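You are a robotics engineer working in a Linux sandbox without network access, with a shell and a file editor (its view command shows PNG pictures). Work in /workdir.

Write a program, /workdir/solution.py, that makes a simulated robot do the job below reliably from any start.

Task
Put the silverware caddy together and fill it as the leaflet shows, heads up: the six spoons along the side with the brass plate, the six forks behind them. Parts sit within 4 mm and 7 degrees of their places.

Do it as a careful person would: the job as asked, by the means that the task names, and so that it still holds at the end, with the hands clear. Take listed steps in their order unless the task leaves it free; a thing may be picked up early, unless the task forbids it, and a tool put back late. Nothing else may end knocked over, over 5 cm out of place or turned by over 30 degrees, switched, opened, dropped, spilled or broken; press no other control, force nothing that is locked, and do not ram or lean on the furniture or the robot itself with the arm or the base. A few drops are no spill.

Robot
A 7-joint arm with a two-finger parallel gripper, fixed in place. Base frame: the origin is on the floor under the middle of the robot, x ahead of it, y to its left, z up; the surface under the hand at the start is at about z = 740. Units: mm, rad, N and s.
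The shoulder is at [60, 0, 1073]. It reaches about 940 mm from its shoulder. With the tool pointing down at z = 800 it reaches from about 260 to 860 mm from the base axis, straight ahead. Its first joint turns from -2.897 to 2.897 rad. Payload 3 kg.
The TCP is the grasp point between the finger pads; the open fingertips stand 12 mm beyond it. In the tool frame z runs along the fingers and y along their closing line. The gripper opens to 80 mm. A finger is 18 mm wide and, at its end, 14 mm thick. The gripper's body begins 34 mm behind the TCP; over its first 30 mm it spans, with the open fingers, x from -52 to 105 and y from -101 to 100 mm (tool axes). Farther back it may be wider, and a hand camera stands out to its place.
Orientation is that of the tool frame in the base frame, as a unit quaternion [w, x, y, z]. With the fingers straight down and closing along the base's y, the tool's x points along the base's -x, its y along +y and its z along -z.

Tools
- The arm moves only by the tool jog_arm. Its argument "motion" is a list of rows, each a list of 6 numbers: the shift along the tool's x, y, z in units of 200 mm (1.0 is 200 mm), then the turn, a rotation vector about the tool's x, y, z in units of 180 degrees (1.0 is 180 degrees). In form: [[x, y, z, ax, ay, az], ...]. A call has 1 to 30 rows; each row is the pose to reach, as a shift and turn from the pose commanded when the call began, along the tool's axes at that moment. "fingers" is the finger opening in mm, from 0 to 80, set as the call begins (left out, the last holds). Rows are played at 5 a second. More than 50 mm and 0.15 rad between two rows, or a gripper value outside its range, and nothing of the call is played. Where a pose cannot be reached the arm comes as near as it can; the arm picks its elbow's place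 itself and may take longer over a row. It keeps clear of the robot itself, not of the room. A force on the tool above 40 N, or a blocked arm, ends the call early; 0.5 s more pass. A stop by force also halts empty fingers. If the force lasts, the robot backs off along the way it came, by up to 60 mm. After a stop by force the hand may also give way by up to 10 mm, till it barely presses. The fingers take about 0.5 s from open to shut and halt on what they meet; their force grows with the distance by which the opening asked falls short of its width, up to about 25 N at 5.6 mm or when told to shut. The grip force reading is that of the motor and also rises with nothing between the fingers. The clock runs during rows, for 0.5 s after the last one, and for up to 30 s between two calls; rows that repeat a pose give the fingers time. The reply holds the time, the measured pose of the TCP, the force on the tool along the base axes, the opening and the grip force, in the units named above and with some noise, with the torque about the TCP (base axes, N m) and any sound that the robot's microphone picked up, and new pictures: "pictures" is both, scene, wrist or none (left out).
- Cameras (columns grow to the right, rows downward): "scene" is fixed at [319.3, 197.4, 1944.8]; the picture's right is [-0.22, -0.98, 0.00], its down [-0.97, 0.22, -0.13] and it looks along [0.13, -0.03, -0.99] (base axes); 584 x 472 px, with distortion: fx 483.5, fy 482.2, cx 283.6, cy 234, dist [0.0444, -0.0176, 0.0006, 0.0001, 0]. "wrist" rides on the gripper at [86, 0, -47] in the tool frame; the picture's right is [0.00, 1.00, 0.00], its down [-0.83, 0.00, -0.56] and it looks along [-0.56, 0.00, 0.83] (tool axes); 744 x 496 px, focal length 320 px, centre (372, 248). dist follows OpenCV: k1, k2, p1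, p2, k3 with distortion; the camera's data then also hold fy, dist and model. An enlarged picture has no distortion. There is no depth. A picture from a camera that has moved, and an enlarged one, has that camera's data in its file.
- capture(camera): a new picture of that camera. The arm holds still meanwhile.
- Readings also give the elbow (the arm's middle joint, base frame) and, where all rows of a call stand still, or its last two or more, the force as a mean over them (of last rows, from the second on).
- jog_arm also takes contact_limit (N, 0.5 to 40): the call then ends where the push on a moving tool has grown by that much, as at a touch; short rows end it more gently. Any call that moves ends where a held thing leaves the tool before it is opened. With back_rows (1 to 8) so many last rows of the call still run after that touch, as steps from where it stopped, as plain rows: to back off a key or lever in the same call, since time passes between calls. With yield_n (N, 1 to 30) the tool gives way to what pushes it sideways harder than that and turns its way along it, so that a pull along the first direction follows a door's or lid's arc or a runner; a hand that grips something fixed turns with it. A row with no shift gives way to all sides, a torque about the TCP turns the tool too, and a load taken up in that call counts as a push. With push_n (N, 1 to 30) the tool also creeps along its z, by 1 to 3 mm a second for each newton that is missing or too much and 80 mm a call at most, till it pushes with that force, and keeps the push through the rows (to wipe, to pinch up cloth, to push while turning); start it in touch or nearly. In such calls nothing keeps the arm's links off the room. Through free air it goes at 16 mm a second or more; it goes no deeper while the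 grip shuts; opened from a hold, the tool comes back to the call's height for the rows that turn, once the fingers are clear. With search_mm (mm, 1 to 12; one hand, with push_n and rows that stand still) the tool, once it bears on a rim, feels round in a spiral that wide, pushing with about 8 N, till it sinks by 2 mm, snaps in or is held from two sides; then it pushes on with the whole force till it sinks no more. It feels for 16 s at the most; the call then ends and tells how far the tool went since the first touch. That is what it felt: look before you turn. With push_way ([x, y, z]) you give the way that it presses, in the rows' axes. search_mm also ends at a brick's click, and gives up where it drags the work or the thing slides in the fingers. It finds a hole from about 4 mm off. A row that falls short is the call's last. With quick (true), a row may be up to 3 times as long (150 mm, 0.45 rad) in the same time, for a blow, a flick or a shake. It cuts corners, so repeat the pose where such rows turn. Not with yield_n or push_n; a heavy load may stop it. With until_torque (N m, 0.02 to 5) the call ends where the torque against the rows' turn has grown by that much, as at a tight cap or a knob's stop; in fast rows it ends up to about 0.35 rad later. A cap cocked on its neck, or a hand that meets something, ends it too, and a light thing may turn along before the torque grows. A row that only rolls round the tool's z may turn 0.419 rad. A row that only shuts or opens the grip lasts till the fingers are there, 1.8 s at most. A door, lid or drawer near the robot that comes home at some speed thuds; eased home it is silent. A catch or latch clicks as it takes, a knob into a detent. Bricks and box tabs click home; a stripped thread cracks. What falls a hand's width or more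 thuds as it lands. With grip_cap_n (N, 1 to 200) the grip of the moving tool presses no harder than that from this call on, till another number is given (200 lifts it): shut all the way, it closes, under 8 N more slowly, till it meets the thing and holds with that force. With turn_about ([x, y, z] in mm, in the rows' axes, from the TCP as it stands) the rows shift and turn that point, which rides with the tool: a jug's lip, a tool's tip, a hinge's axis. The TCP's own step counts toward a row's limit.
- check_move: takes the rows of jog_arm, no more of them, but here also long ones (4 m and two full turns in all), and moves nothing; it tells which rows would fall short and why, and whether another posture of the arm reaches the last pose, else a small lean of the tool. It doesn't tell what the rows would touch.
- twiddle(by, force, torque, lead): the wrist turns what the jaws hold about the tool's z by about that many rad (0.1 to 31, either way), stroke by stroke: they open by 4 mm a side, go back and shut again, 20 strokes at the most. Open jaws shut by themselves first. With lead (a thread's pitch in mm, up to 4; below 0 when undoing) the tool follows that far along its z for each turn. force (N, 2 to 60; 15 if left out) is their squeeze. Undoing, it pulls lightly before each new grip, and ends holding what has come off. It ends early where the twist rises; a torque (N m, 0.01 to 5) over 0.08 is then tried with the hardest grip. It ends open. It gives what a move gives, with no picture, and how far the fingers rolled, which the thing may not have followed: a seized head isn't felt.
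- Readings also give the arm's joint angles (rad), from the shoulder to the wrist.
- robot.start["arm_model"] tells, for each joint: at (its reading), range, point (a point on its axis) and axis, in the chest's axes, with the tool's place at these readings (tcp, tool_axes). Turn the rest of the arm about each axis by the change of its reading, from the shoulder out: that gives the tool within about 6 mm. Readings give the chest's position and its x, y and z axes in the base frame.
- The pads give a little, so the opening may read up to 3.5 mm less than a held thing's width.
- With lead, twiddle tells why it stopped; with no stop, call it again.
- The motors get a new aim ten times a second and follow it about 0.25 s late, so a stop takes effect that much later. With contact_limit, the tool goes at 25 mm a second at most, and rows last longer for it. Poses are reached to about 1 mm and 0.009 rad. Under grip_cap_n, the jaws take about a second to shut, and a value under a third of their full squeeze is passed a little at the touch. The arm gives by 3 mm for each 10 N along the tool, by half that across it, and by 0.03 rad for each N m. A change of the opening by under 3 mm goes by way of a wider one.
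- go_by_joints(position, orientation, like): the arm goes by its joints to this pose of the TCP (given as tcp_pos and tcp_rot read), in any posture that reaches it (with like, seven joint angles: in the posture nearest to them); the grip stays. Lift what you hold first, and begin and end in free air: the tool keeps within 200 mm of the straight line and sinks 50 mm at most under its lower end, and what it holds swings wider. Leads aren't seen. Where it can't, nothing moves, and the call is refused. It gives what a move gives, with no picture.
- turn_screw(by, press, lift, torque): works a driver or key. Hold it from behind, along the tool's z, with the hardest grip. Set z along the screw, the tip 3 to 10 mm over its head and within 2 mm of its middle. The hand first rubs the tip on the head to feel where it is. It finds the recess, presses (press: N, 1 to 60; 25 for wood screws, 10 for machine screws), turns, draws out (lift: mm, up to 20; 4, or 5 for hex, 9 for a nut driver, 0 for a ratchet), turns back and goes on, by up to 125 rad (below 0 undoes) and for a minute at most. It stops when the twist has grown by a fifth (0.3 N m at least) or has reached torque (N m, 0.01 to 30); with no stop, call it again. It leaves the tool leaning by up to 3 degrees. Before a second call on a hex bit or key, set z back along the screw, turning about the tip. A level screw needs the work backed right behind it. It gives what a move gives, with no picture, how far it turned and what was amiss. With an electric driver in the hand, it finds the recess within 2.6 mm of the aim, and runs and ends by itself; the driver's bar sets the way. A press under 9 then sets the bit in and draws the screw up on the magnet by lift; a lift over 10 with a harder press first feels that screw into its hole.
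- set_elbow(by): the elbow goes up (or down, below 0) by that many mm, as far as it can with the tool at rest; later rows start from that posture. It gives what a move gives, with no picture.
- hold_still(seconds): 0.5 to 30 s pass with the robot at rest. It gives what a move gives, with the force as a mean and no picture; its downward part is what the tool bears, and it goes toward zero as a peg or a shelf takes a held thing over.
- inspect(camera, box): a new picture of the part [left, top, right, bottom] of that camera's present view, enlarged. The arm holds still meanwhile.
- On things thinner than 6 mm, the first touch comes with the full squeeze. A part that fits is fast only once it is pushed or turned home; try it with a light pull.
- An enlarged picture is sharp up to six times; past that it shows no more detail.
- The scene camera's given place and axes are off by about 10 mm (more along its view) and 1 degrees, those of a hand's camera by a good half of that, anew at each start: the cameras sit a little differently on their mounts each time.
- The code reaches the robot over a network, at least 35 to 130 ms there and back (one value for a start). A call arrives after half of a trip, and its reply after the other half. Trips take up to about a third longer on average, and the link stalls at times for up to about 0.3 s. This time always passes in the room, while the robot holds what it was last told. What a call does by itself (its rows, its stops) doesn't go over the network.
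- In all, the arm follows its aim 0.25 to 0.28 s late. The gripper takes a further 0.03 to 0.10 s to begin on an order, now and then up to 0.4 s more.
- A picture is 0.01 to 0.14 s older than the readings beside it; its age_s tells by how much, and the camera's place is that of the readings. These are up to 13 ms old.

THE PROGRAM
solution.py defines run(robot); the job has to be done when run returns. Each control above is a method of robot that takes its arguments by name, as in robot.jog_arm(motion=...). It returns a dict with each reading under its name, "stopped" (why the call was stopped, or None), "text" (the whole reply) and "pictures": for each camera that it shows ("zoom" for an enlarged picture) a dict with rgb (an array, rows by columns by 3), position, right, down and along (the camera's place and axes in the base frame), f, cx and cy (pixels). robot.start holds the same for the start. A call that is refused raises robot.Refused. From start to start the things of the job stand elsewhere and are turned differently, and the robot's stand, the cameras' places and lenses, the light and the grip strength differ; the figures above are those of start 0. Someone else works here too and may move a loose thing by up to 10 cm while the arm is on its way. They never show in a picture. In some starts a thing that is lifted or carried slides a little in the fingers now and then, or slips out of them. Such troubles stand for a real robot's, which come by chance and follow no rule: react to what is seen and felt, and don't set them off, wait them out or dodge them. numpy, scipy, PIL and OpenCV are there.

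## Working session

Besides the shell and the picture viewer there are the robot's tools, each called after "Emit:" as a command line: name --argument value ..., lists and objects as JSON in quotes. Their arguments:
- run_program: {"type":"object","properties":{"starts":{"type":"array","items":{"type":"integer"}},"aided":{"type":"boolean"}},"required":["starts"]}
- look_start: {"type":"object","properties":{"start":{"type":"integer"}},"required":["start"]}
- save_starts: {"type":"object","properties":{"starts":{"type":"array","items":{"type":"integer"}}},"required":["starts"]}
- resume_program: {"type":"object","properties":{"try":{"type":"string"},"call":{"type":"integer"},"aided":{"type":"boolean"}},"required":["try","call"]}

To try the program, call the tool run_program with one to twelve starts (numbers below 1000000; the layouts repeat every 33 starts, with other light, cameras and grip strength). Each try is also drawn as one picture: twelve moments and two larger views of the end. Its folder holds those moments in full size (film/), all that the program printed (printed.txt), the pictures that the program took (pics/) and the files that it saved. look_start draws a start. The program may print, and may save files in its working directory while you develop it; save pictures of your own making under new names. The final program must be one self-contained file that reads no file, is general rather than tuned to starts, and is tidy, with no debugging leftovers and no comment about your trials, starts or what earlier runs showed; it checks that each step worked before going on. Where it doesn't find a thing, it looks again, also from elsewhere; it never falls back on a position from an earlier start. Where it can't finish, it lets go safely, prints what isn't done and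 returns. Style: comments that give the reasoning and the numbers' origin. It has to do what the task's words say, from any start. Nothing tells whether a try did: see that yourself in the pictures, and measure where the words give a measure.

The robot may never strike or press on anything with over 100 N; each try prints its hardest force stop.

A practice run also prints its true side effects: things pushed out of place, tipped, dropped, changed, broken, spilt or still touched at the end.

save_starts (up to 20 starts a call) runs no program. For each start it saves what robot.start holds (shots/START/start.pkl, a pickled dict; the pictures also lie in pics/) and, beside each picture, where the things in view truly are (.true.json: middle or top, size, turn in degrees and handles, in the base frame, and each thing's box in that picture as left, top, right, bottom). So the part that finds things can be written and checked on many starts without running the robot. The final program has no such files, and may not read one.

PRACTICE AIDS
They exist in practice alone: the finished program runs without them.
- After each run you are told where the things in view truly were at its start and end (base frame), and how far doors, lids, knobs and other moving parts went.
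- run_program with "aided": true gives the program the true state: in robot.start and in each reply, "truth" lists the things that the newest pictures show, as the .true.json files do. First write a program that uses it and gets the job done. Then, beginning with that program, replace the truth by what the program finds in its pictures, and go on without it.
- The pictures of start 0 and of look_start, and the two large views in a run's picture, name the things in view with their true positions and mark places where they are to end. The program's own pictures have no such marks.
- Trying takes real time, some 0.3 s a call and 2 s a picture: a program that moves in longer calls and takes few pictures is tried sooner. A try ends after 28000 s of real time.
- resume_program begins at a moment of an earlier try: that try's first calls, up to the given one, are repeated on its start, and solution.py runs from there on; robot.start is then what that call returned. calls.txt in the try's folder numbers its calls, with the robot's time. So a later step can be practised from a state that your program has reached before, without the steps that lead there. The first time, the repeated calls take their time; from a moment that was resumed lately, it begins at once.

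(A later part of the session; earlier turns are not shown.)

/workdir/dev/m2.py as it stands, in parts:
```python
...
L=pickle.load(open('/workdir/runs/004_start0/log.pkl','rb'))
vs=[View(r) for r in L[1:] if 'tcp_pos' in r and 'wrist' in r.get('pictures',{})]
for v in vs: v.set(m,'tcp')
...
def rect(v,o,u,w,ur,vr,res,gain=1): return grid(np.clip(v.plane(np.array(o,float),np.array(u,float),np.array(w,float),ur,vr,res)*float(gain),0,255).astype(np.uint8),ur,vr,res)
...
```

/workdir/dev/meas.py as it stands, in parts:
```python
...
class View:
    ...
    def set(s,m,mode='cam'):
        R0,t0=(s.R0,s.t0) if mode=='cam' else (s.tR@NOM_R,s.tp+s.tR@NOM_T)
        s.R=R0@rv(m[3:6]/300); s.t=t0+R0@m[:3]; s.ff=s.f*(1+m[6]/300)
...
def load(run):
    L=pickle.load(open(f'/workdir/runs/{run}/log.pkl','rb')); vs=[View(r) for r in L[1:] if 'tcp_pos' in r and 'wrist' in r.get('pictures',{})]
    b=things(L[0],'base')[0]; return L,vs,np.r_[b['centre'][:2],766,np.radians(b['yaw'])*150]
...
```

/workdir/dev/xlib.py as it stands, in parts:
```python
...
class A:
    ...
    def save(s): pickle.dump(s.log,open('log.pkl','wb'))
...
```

View /workdir/dev/m.png

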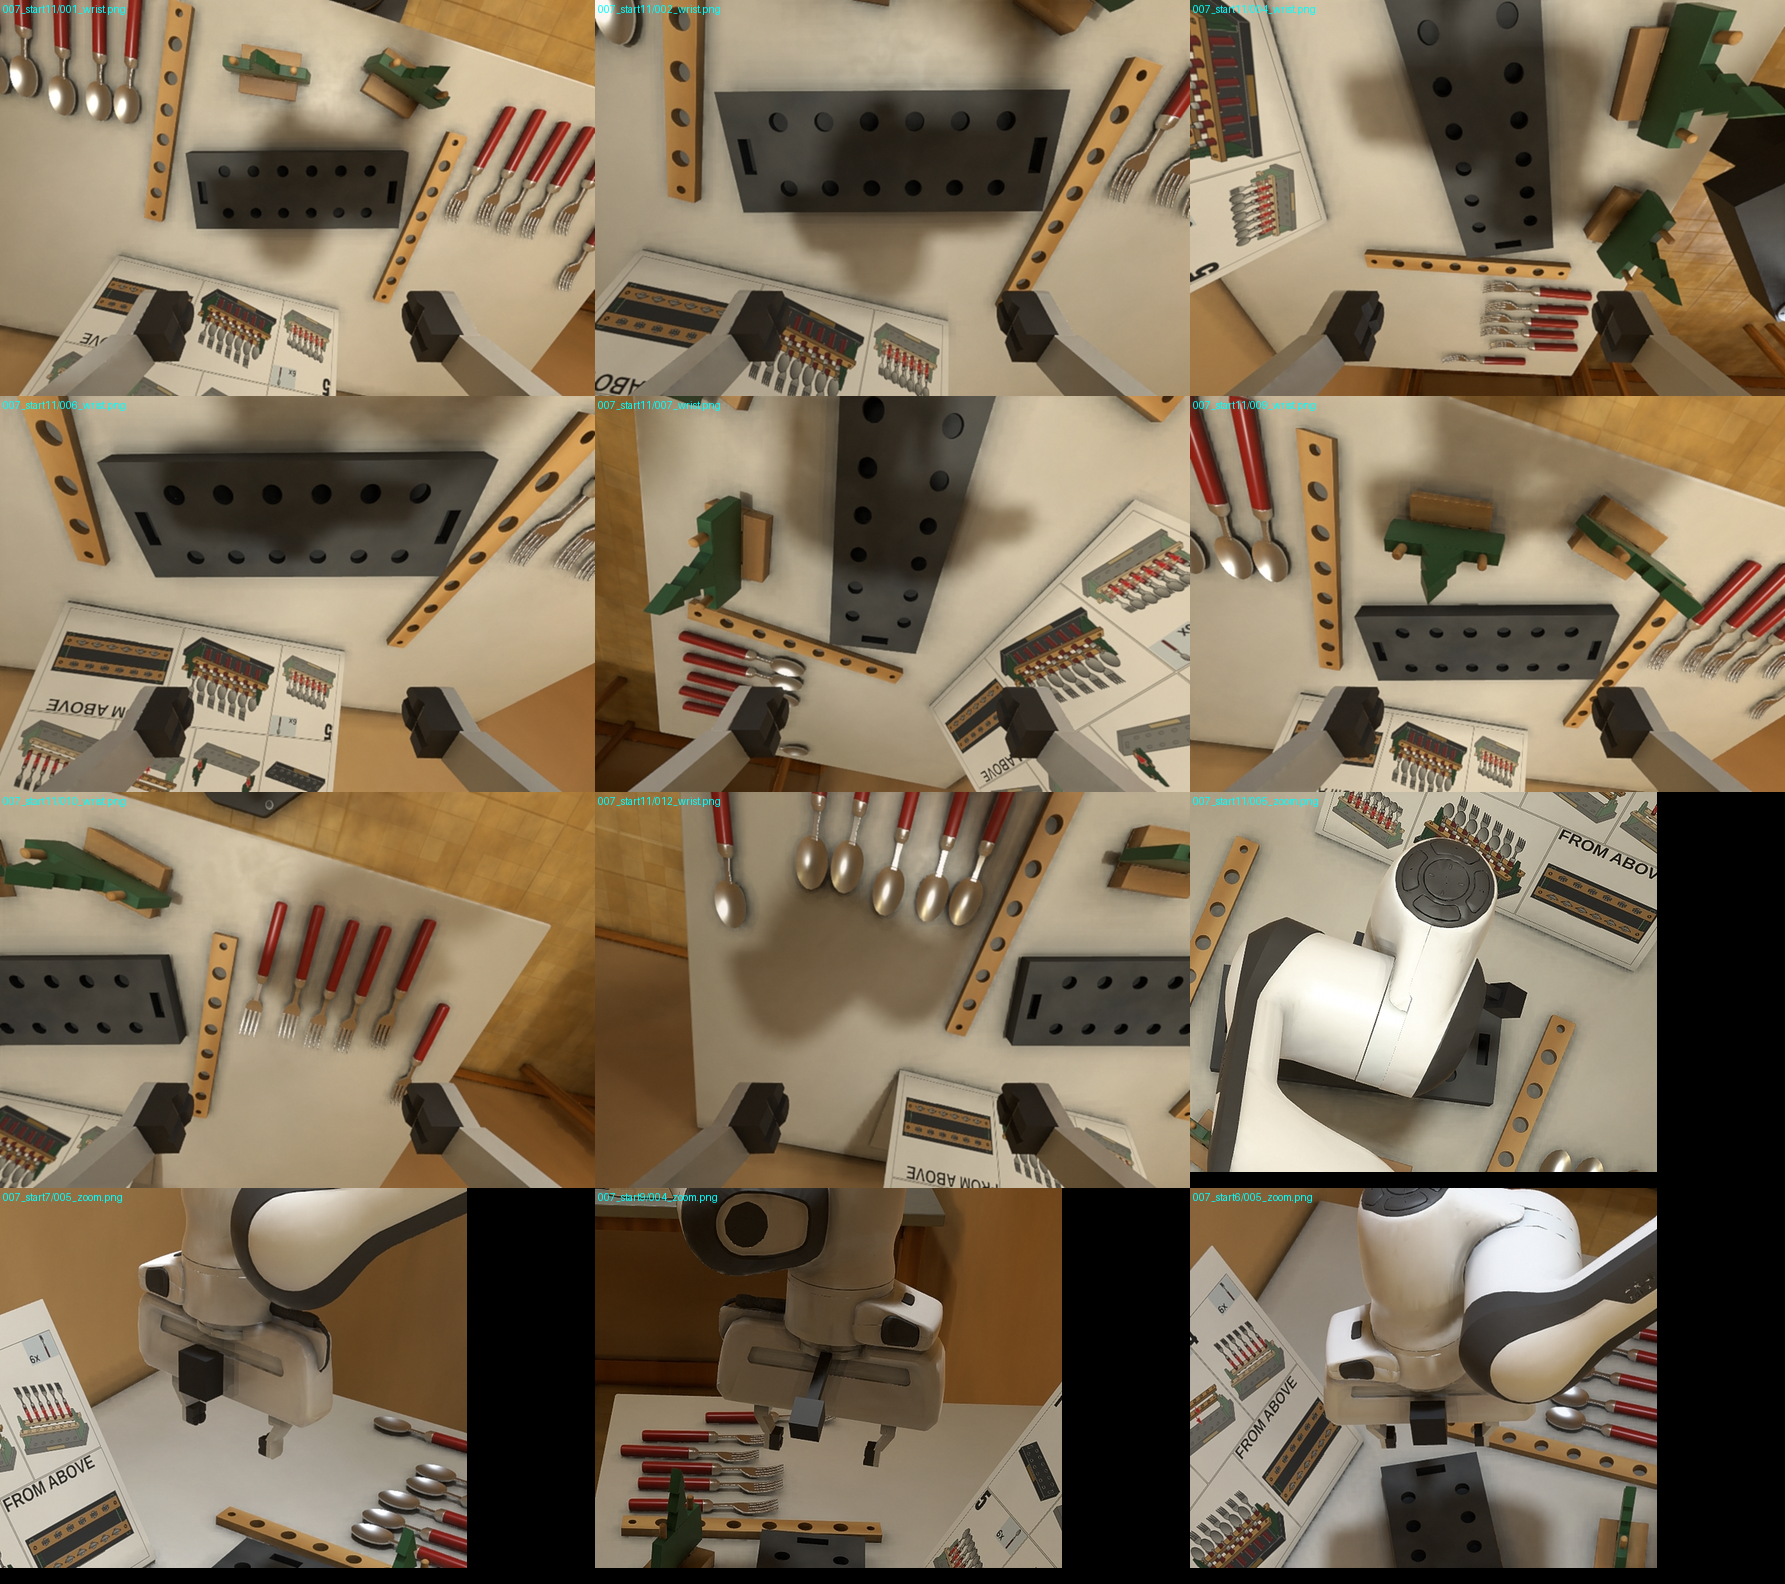

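```bash
cd /workdir/dev && sed -i 's/for r in L\[1:\] if/for r in L if/' m2.py && python3 m2.py && echo ok
```

```text
ok
```

View /workdir/dev/m.png

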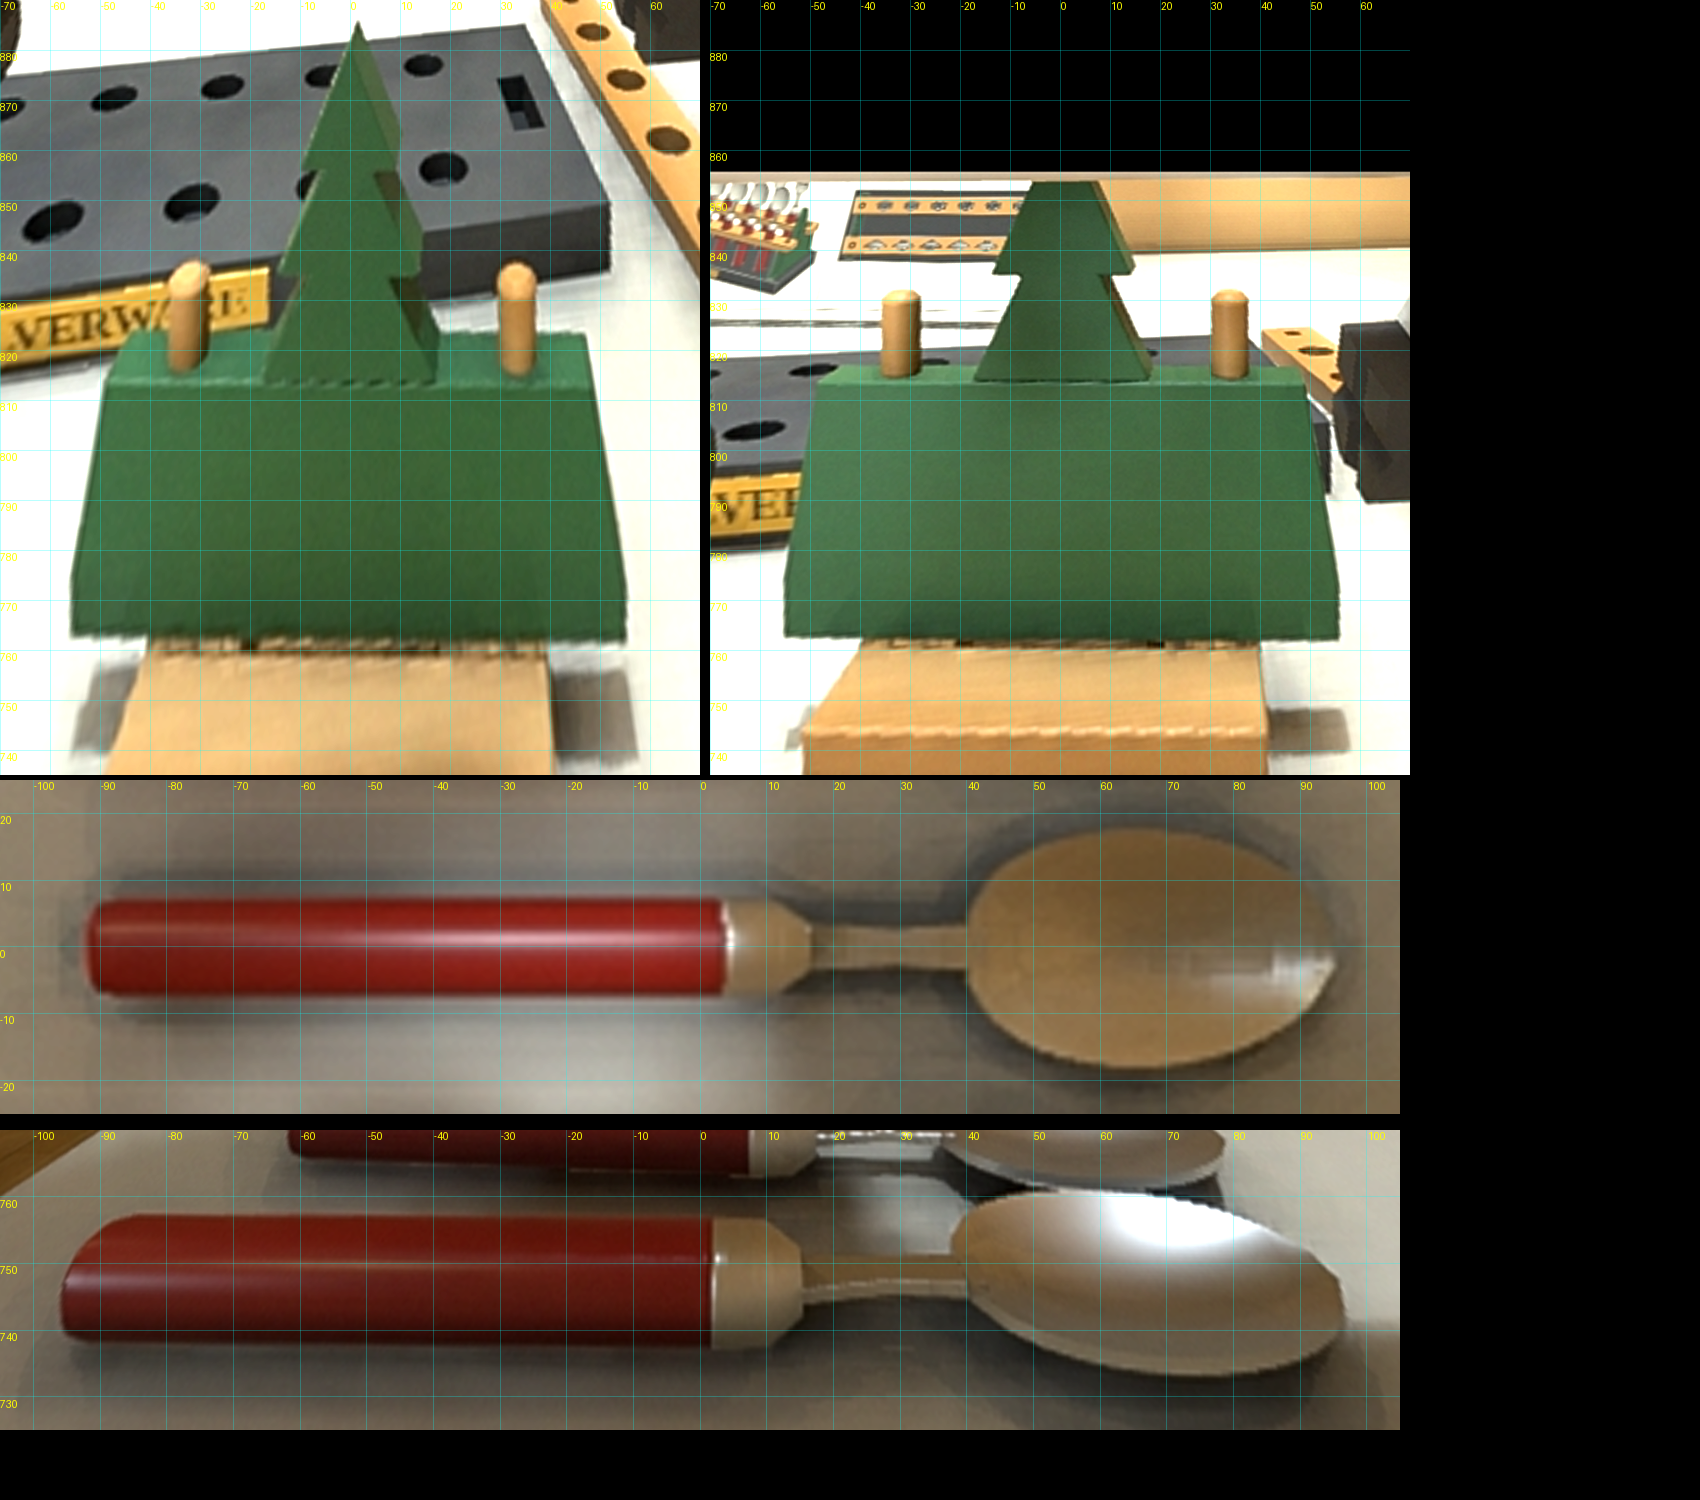

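```bash
cd /workdir/dev && cat > m3.py <<'E'
from m2 import *
W=Image.new('RGB',(1700,1500))
v=vs[5]; print(v.tp)
W.paste(rect(v,v.tp+v.tR@[9,0,0],v.tR[:,1],-v.tR[:,2],(30,85),(-20,40),.15,1.5),(0,0))
L2=pickle.load(open('/workdir/runs/005_start0/log.pkl','rb')); v2=View(L2[5]); v2.set(m,'tcp')
W.paste(rect(v2,[526,569,747.5],[np.cos(.017),np.sin(.017),0],[-.017,1,0],(-45,105),(-20,20),.15,1.3),(0,420))
zz=[r for r in L if 'zoom' in r.get('pictures',{})][-1]; z=View(zz,'zoom',[r for r in L if 'tcp_pos' in r and abs(r['tcp_pos'][2]-960)<3][0]); z.set(m,'tcp'); print(z.t)
a=np.radians(-89.05); u=np.array([np.cos(a),np.sin(a),0]); n=np.array([-np.sin(a),np.cos(a),0])
W.paste(rect(z,[610.16,128.7,766],u,n,(45,170),(-65,25),.2,2.5),(1050,0))
a=np.radians(2); u=np.array([np.cos(a),np.sin(a),0]); n=np.array([-np.sin(a),np.cos(a),0])
W.paste(rect(vs[6],[576,-80,752],u,n,(-170,0),(-22,22),.15,1.3),(0,700))
a=np.radians(-100); u=np.array([np.cos(a),np.sin(a),0]); n=np.array([-np.sin(a),np.cos(a),0])
W.paste(rect(vs[2],[461,51,763],u,n,(-60,60),(-45,25),.25,1.3),(0,1010))
W.paste(rect(vs[4],[461,51,763],u,n,(-60,60),(-25,45),.25,1.3),(500,1010))
W.paste(rect(v,v.tp+v.tR@[0,0,0],v.tR[:,1],-v.tR[:,2],(30,85),(-20,40),.15,1.5),(400,0))
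W.crop((0,0,1700,1300)).save('m.png')
E
python3 m3.py && echo ok
```

```text
[601.3 130.9 959.9]
[ 562.57  129.1  1058.44]
ok
```

View /workdir/dev/m.png

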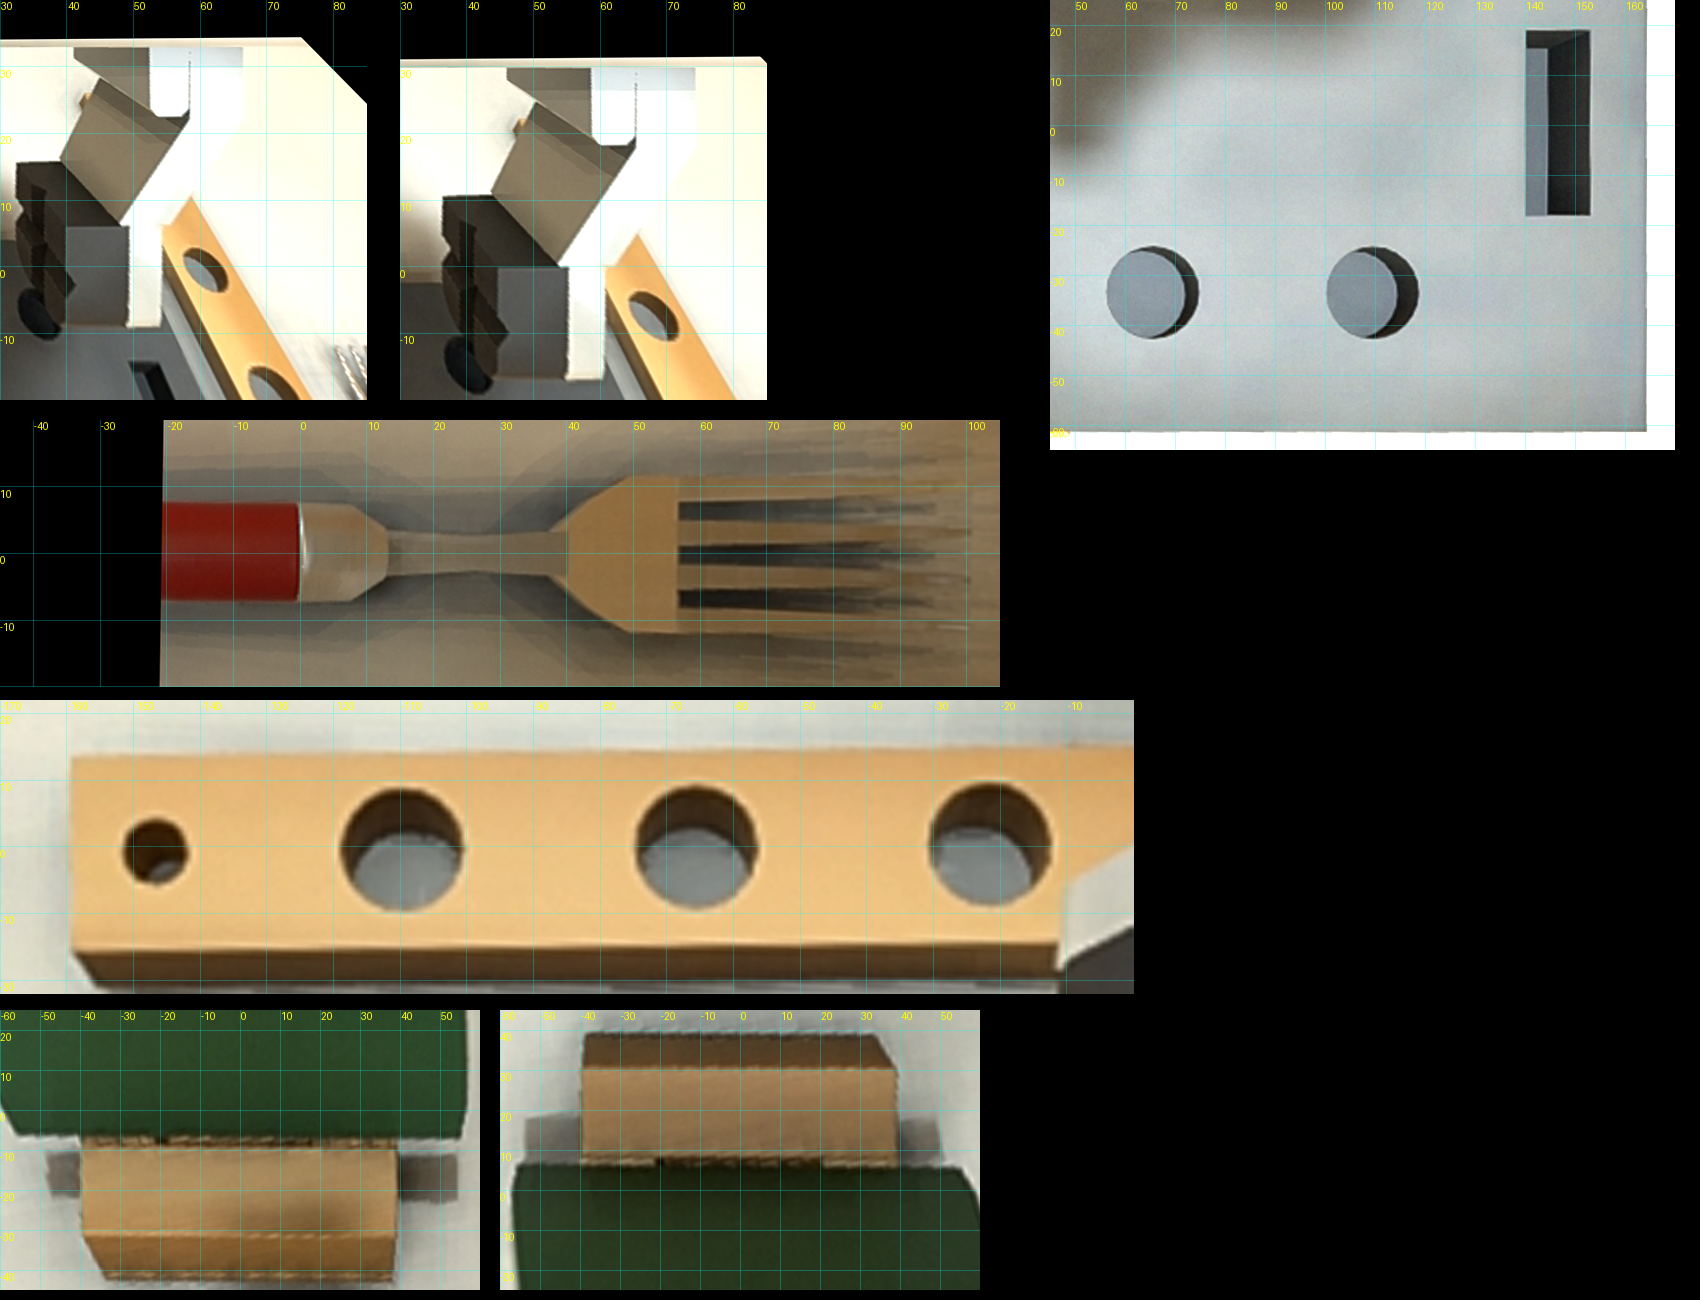

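```bash
cd /workdir; ls; ls dev runs shots; cat dev/xlib.py; cat dev/meas.py
```

```text
dev
pics
runs
shots
solution.py
src
start0
dev:
list.py
m.png
m2.py
m3.py
meas.py
mont.py
x1.py
x2.py
x3.py
xlib.py

runs:
002_start1
003_start0
004_start0
005_start0
006_start0
007_start0
007_start11
007_start41
007_start6
007_start7
007_start9

shots:
0
1
10
11
2
3
4
5
6
7
8
9
import numpy as np, pickle, time
from scipy.spatial.transform import Rotation as Rot
np.set_printoptions(precision=2,suppress=True,linewidth=160)
def pose(r):
    w,x,y,z=r['tcp_rot']; return np.array(r['tcp_pos'],float), Rot.from_quat([x,y,z,w]).as_matrix()
def down(yaw,pitch=0):
    # yaw: direction in which camera looks; pitch>0: fingers lean toward that direction
    R0=np.array([[-1,0,0],[0,1,0],[0,0,-1.]])
    return Rot.from_euler('z',yaw,degrees=True).as_matrix()@Rot.from_euler('y',-pitch,degrees=True).as_matrix()@R0
class A:
    def __init__(s,robot): s.r=robot; s.last=robot.start; s.log=[robot.start]; s.v=True
    def rec(s,r,tag=''):
        s.log.append(r)
        if 'tcp_pos' in r:
            s.last=r
            if s.v: print(len(s.log)-1,tag,'t',r['time'],r['tcp_pos'],r['tcp_rot'],'F',r.get('mean force',r['contact_force']),'T',r['torque'],'w',r['width'],'g',r['grip_force'],r['stopped'] or '',[k for k in r if k not in KNOWN] or '', r.get('sound',''))
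        return r
    def go(s,p,R=None,step=40,hold=2,**kw):
        p0,R0=pose(s.last)
        if R is None: R=R0
        d=R0.T@(np.array(p)-p0); rv=Rot.from_matrix(R0.T@R).as_rotvec()
        n=int(max(np.linalg.norm(d)/step,np.linalg.norm(rv)/0.12))+1
        rows=[list(d*k/n/200)+list(rv*k/n/np.pi) for k in range(1,n+1)]
        rows+= [rows[-1]]*hold
        return s.rec(s.r.jog_arm(motion=rows[:30],**kw),'go %s'%np.round(p,1))
    def fine(s,p,R,n=2,**kw):
        for i in range(n): s.go(p,R,**(kw if i==n-1 else {}))
    def grip(s,w,n=3,**kw):
        return s.rec(s.r.jog_arm(motion=[[0]*6]*n,fingers=w,**kw),'grip %s %s'%(w,kw))
    def look(s,cam='wrist'): return s.rec(s.r.jog_arm(motion=[[0]*6],pictures=cam),'look')
    def zoom(s,cam,box): return s.rec(s.r.inspect(camera=cam,box=[int(b) for b in box]))
    def truth(s,name,near,rad=150):
        for t in s.log[-1].get('truth',{}).get('things',[]) if isinstance(s.log[-1].get('truth'),dict) else s.log[-1].get('truth',[]):
            if name in t['name'] and np.linalg.norm(np.array(t['centre'])-near)<rad: print('   truth',{k:v for k,v in t.items() if k!='box'})
    def save(s): pickle.dump(s.log,open('log.pkl','wb'))
KNOWN={'stopped','text','time','tcp_pos','tcp_rot','contact_force','mean force','torque','width','grip_force','joint angles','elbow',"joints allow a turn about the tool's z of",'chest position','chest axes','pictures','truth'}
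def path(a,pts,Rs=None,hold=2,**kw):
    p0,R0=pose(a.last); rows=[]
    for i,p in enumerate(pts):
        rv=Rot.from_matrix(R0.T@Rs[i]).as_rotvec() if Rs is not None else np.zeros(3)
        rows.append(list(R0.T@(np.array(p)-p0)/200)+list(rv/np.pi))
    rows+=[rows[-1]]*hold
    return a.rec(a.r.jog_arm(motion=rows,**kw),'path %s'%np.round(pts[-1],1))
import numpy as np, cv2, pickle, sys
from scipy.spatial.transform import Rotation as Rot
from scipy.optimize import least_squares
from scipy.ndimage import map_coordinates
np.set_printoptions(precision=2,suppress=True,linewidth=160)
def rv(v): return Rot.from_rotvec(v).as_matrix()
def rz(a): return rv([0,0,a])
def tool(r):
    w,x,y,z=r['tcp_rot']; return np.array(r['tcp_pos'],float), Rot.from_quat([x,y,z,w]).as_matrix()
NOM_T=np.array([85.8,0,-48.1]); NOM_R=np.array([[0,1,0],[-0.827,0,-0.5622],[-0.5622,0,0.827]]).T
class View:
    def __init__(s,r,cam='wrist',tr=None):
        c=r['pictures'][cam]; s.rgb=c['rgb']; s.f=c['f']; s.c=np.array([c['cx'],c['cy']])
        s.R0=Rot.from_matrix(np.array([c['right'],c['down'],c['along']]).T).as_matrix(); s.t0=np.array(c['position'])
        s.tp,s.tR=tool(tr or r)
        s.set(np.zeros(7)); a=s.rgb.astype(np.float32)+8
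        s.ch={'dark':-np.sqrt(a.mean(2)),'red':(a[...,0]-a[...,1])/(a.sum(2)+30)*30,'wood':(a[...,0]-a[...,2])/(a.sum(2)+30)*30,'green':(a[...,1]-a[...,0])/(a.sum(2)+30)*30}
    def set(s,m,mode='cam'):
        R0,t0=(s.R0,s.t0) if mode=='cam' else (s.tR@NOM_R,s.tp+s.tR@NOM_T)
        s.R=R0@rv(m[3:6]/300); s.t=t0+R0@m[:3]; s.ff=s.f*(1+m[6]/300)
    def proj(s,X):
        q=(X-s.t)@s.R; return q[...,:2]/q[...,2:]*s.ff+s.c+OFF
    def ray(s,uv):
        uv=np.asarray(uv,float); d=np.concatenate([(uv-s.c-OFF)/s.ff,np.ones(uv.shape[:-1]+(1,))],-1); return d@s.R.T
    def onto(s,uv,z):
        d=s.ray(uv); return s.t+d*((z-s.t[2])/d[...,2:])
    def plane(s,o,u,v,ur,vr,res):
        U,V=np.meshgrid(np.arange(*ur,res),np.arange(vr[1],vr[0],-res)); p=s.proj(o+U[...,None]*u+V[...,None]*v).astype(np.float32)
        return cv2.remap(s.rgb,p[...,0],p[...,1],cv2.INTER_CUBIC)
OFF=-0.5
def box(a,b,c): return np.array([[x,y,z] for x in a for y in b for z in c],float)
def outline(v,V,step=6):
    p=v.proj(V); h=cv2.convexHull(p.astype(np.float32),returnPoints=False,clockwise=False)[:,0]; I=[];N=[]
    ctr=p.mean(0)
    for i,j in zip(h,np.roll(h,-1)):
        d=p[j]-p[i]; L=np.hypot(*d); n=np.array([d[1],-d[0]])/L
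        if n@(p[i]-ctr)<0: n=-n
        k=min(int(L/step),60)
        for t in (np.arange(k)+.5)/max(k,1): I.append((i,j,t)); N.append(n)
    return np.array(I),np.array(N)
def search(v,ch,p,n,r):
    s=np.arange(-r-1.5,r+1.6,.5); t=np.stack([-n[:,1],n[:,0]],1)
    prof=sum(map_coordinates(v.ch[ch],(p[:,None]+n[:,None]*s[None,:,None]+t[:,None]*k)[...,::-1].transpose(2,0,1),order=1,mode='nearest') for k in(-1,0,1))/3
    g=prof[:,:-4]+prof[:,1:-3]-prof[:,3:-1]-prof[:,4:]; ss=s[2:-2]
    k=np.clip(g.argmax(1),1,len(ss)-2); i=np.arange(len(p)); a,b,c=g[i,k-1],g[i,k],g[i,k+1]
    d=ss[k]+.25*np.clip((a-c)/np.minimum(a-2*b+c,-1e-6),-2,2)
    ok=(p[:,0]>r)&(p[:,0]<v.rgb.shape[1]-r)&(p[:,1]>r)&(p[:,1]<v.rgb.shape[0]-r)&(b>=a)&(b>=c)
    return p+n*d[:,None],b*ok
def things(r,name):
    t=r['truth']; t=t['things'] if isinstance(t,dict) else t
    return [x for x in t if name in x['name']]
def calib(views,B,mode='cam',free_dims=False,fixf=True,verbose=True):
    x=np.r_[np.zeros(7),B,45,34,9.5,145,6.5,20.5,0.,0.]
    x0=x.copy()
    ang=np.arange(16)*np.pi/8
    def world(x,L): return L@rz(x[10]/150).T+x[7:10]
    def geo(x):
        pitch,row,rad,sx,sw,sl,b1,b2=x[11:]
        V=box([-165-b1,165+b1],[-62-b1,62+b1],[-26,0]); H=[];Hn=[]
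        for i in range(6):
            for sg in(-1,1):
                d=np.stack([np.cos(ang),np.sin(ang),0*ang],1); H.append(d*rad+[(i-2.5)*pitch,sg*row,0]); Hn.append(np.stack([-d[:,1],d[:,0],0*ang],1))
        for sg in(-1,1):
            for e in(-1,1):
                H.append(np.array([[sg*sx+e*sw,y,0] for y in np.linspace(-16,16,8)])); Hn.append(np.tile([0,e,0],(8,1)))
                H.append(np.array([[sg*sx+y,e*sl,0] for y in (-3,0,3)])); Hn.append(np.tile([-e,0,0],(3,1)))
        return world(x,V),world(x,np.vstack(H)),np.vstack(Hn)@rz(x[10]/150).T
    for r in (14,10,6,3,2,2):
        obs=[]; V,H,T=geo(x)
        for v in views:
            v.set(x[:7],mode); I,N=outline(v,V); i,j,t=I[:,0].astype(int),I[:,1].astype(int),I[:,2:]
            q,w=search(v,'dark',v.proj(V[i]*(1-t)+V[j]*t),N,r); k=w>2
            p=v.proj(H); d=v.proj(H+T)-p; n=np.stack([-d[:,1],d[:,0]],1)/np.linalg.norm(d,axis=1)[:,None]
            q2,w2=search(v,'dark',p,n,min(r,3)); k2=(w2>0.8)&(r<=6)
            obs.append((i[k],j[k],t[k],N[k],q[k],k2,n[k2],q2[k2]))
        def res(x,split=False):
            V,H,T=geo(x); o=[]
            for v,(i,j,t,N,q,k2,n,q2) in zip(views,obs):
                v.set(x[:7],mode); o+=[((v.proj(V[i]*(1-t)+V[j]*t)-q)*N).sum(1),((v.proj(H[k2])-q2)*n).sum(1)]
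            if split: return o
            pri=np.r_[np.full(6,.02),100 if fixf else .01,0,0,0,0,np.full(7,0.01 if free_dims and r<=6 else 100),1]
            return np.concatenate(o+[(x-x0)*pri])
        x=least_squares(res,x,loss='cauchy',f_scale=max(r/5,.4),max_nfev=15).x
    o=res(x,True)
    if verbose: print(mode,'mount',x[:7],'base',x[7:10],np.degrees(x[10]/150).round(2),'dims',x[11:18],'\n    med',np.array([np.median(abs(e)) if len(e) else -1 for e in o]),sum(map(len,o)))
    return x
def load(run):
    L=pickle.load(open(f'/workdir/runs/{run}/log.pkl','rb')); vs=[View(r) for r in L[1:] if 'tcp_pos' in r and 'wrist' in r.get('pictures',{})]
    b=things(L[0],'base')[0]; return L,vs,np.r_[b['centre'][:2],766,np.radians(b['yaw'])*150]
if __name__=='__main__':
    for s in (0,6,7,9,11,41):
        L,vs,B=load(f'007_start{s}'); print(s,B[:3],np.degrees(B[3]/150))
        for mode in('cam','tcp'): calib(vs[:6],B,mode,True)
        calib(vs[:6],B,'cam',True,False)
```

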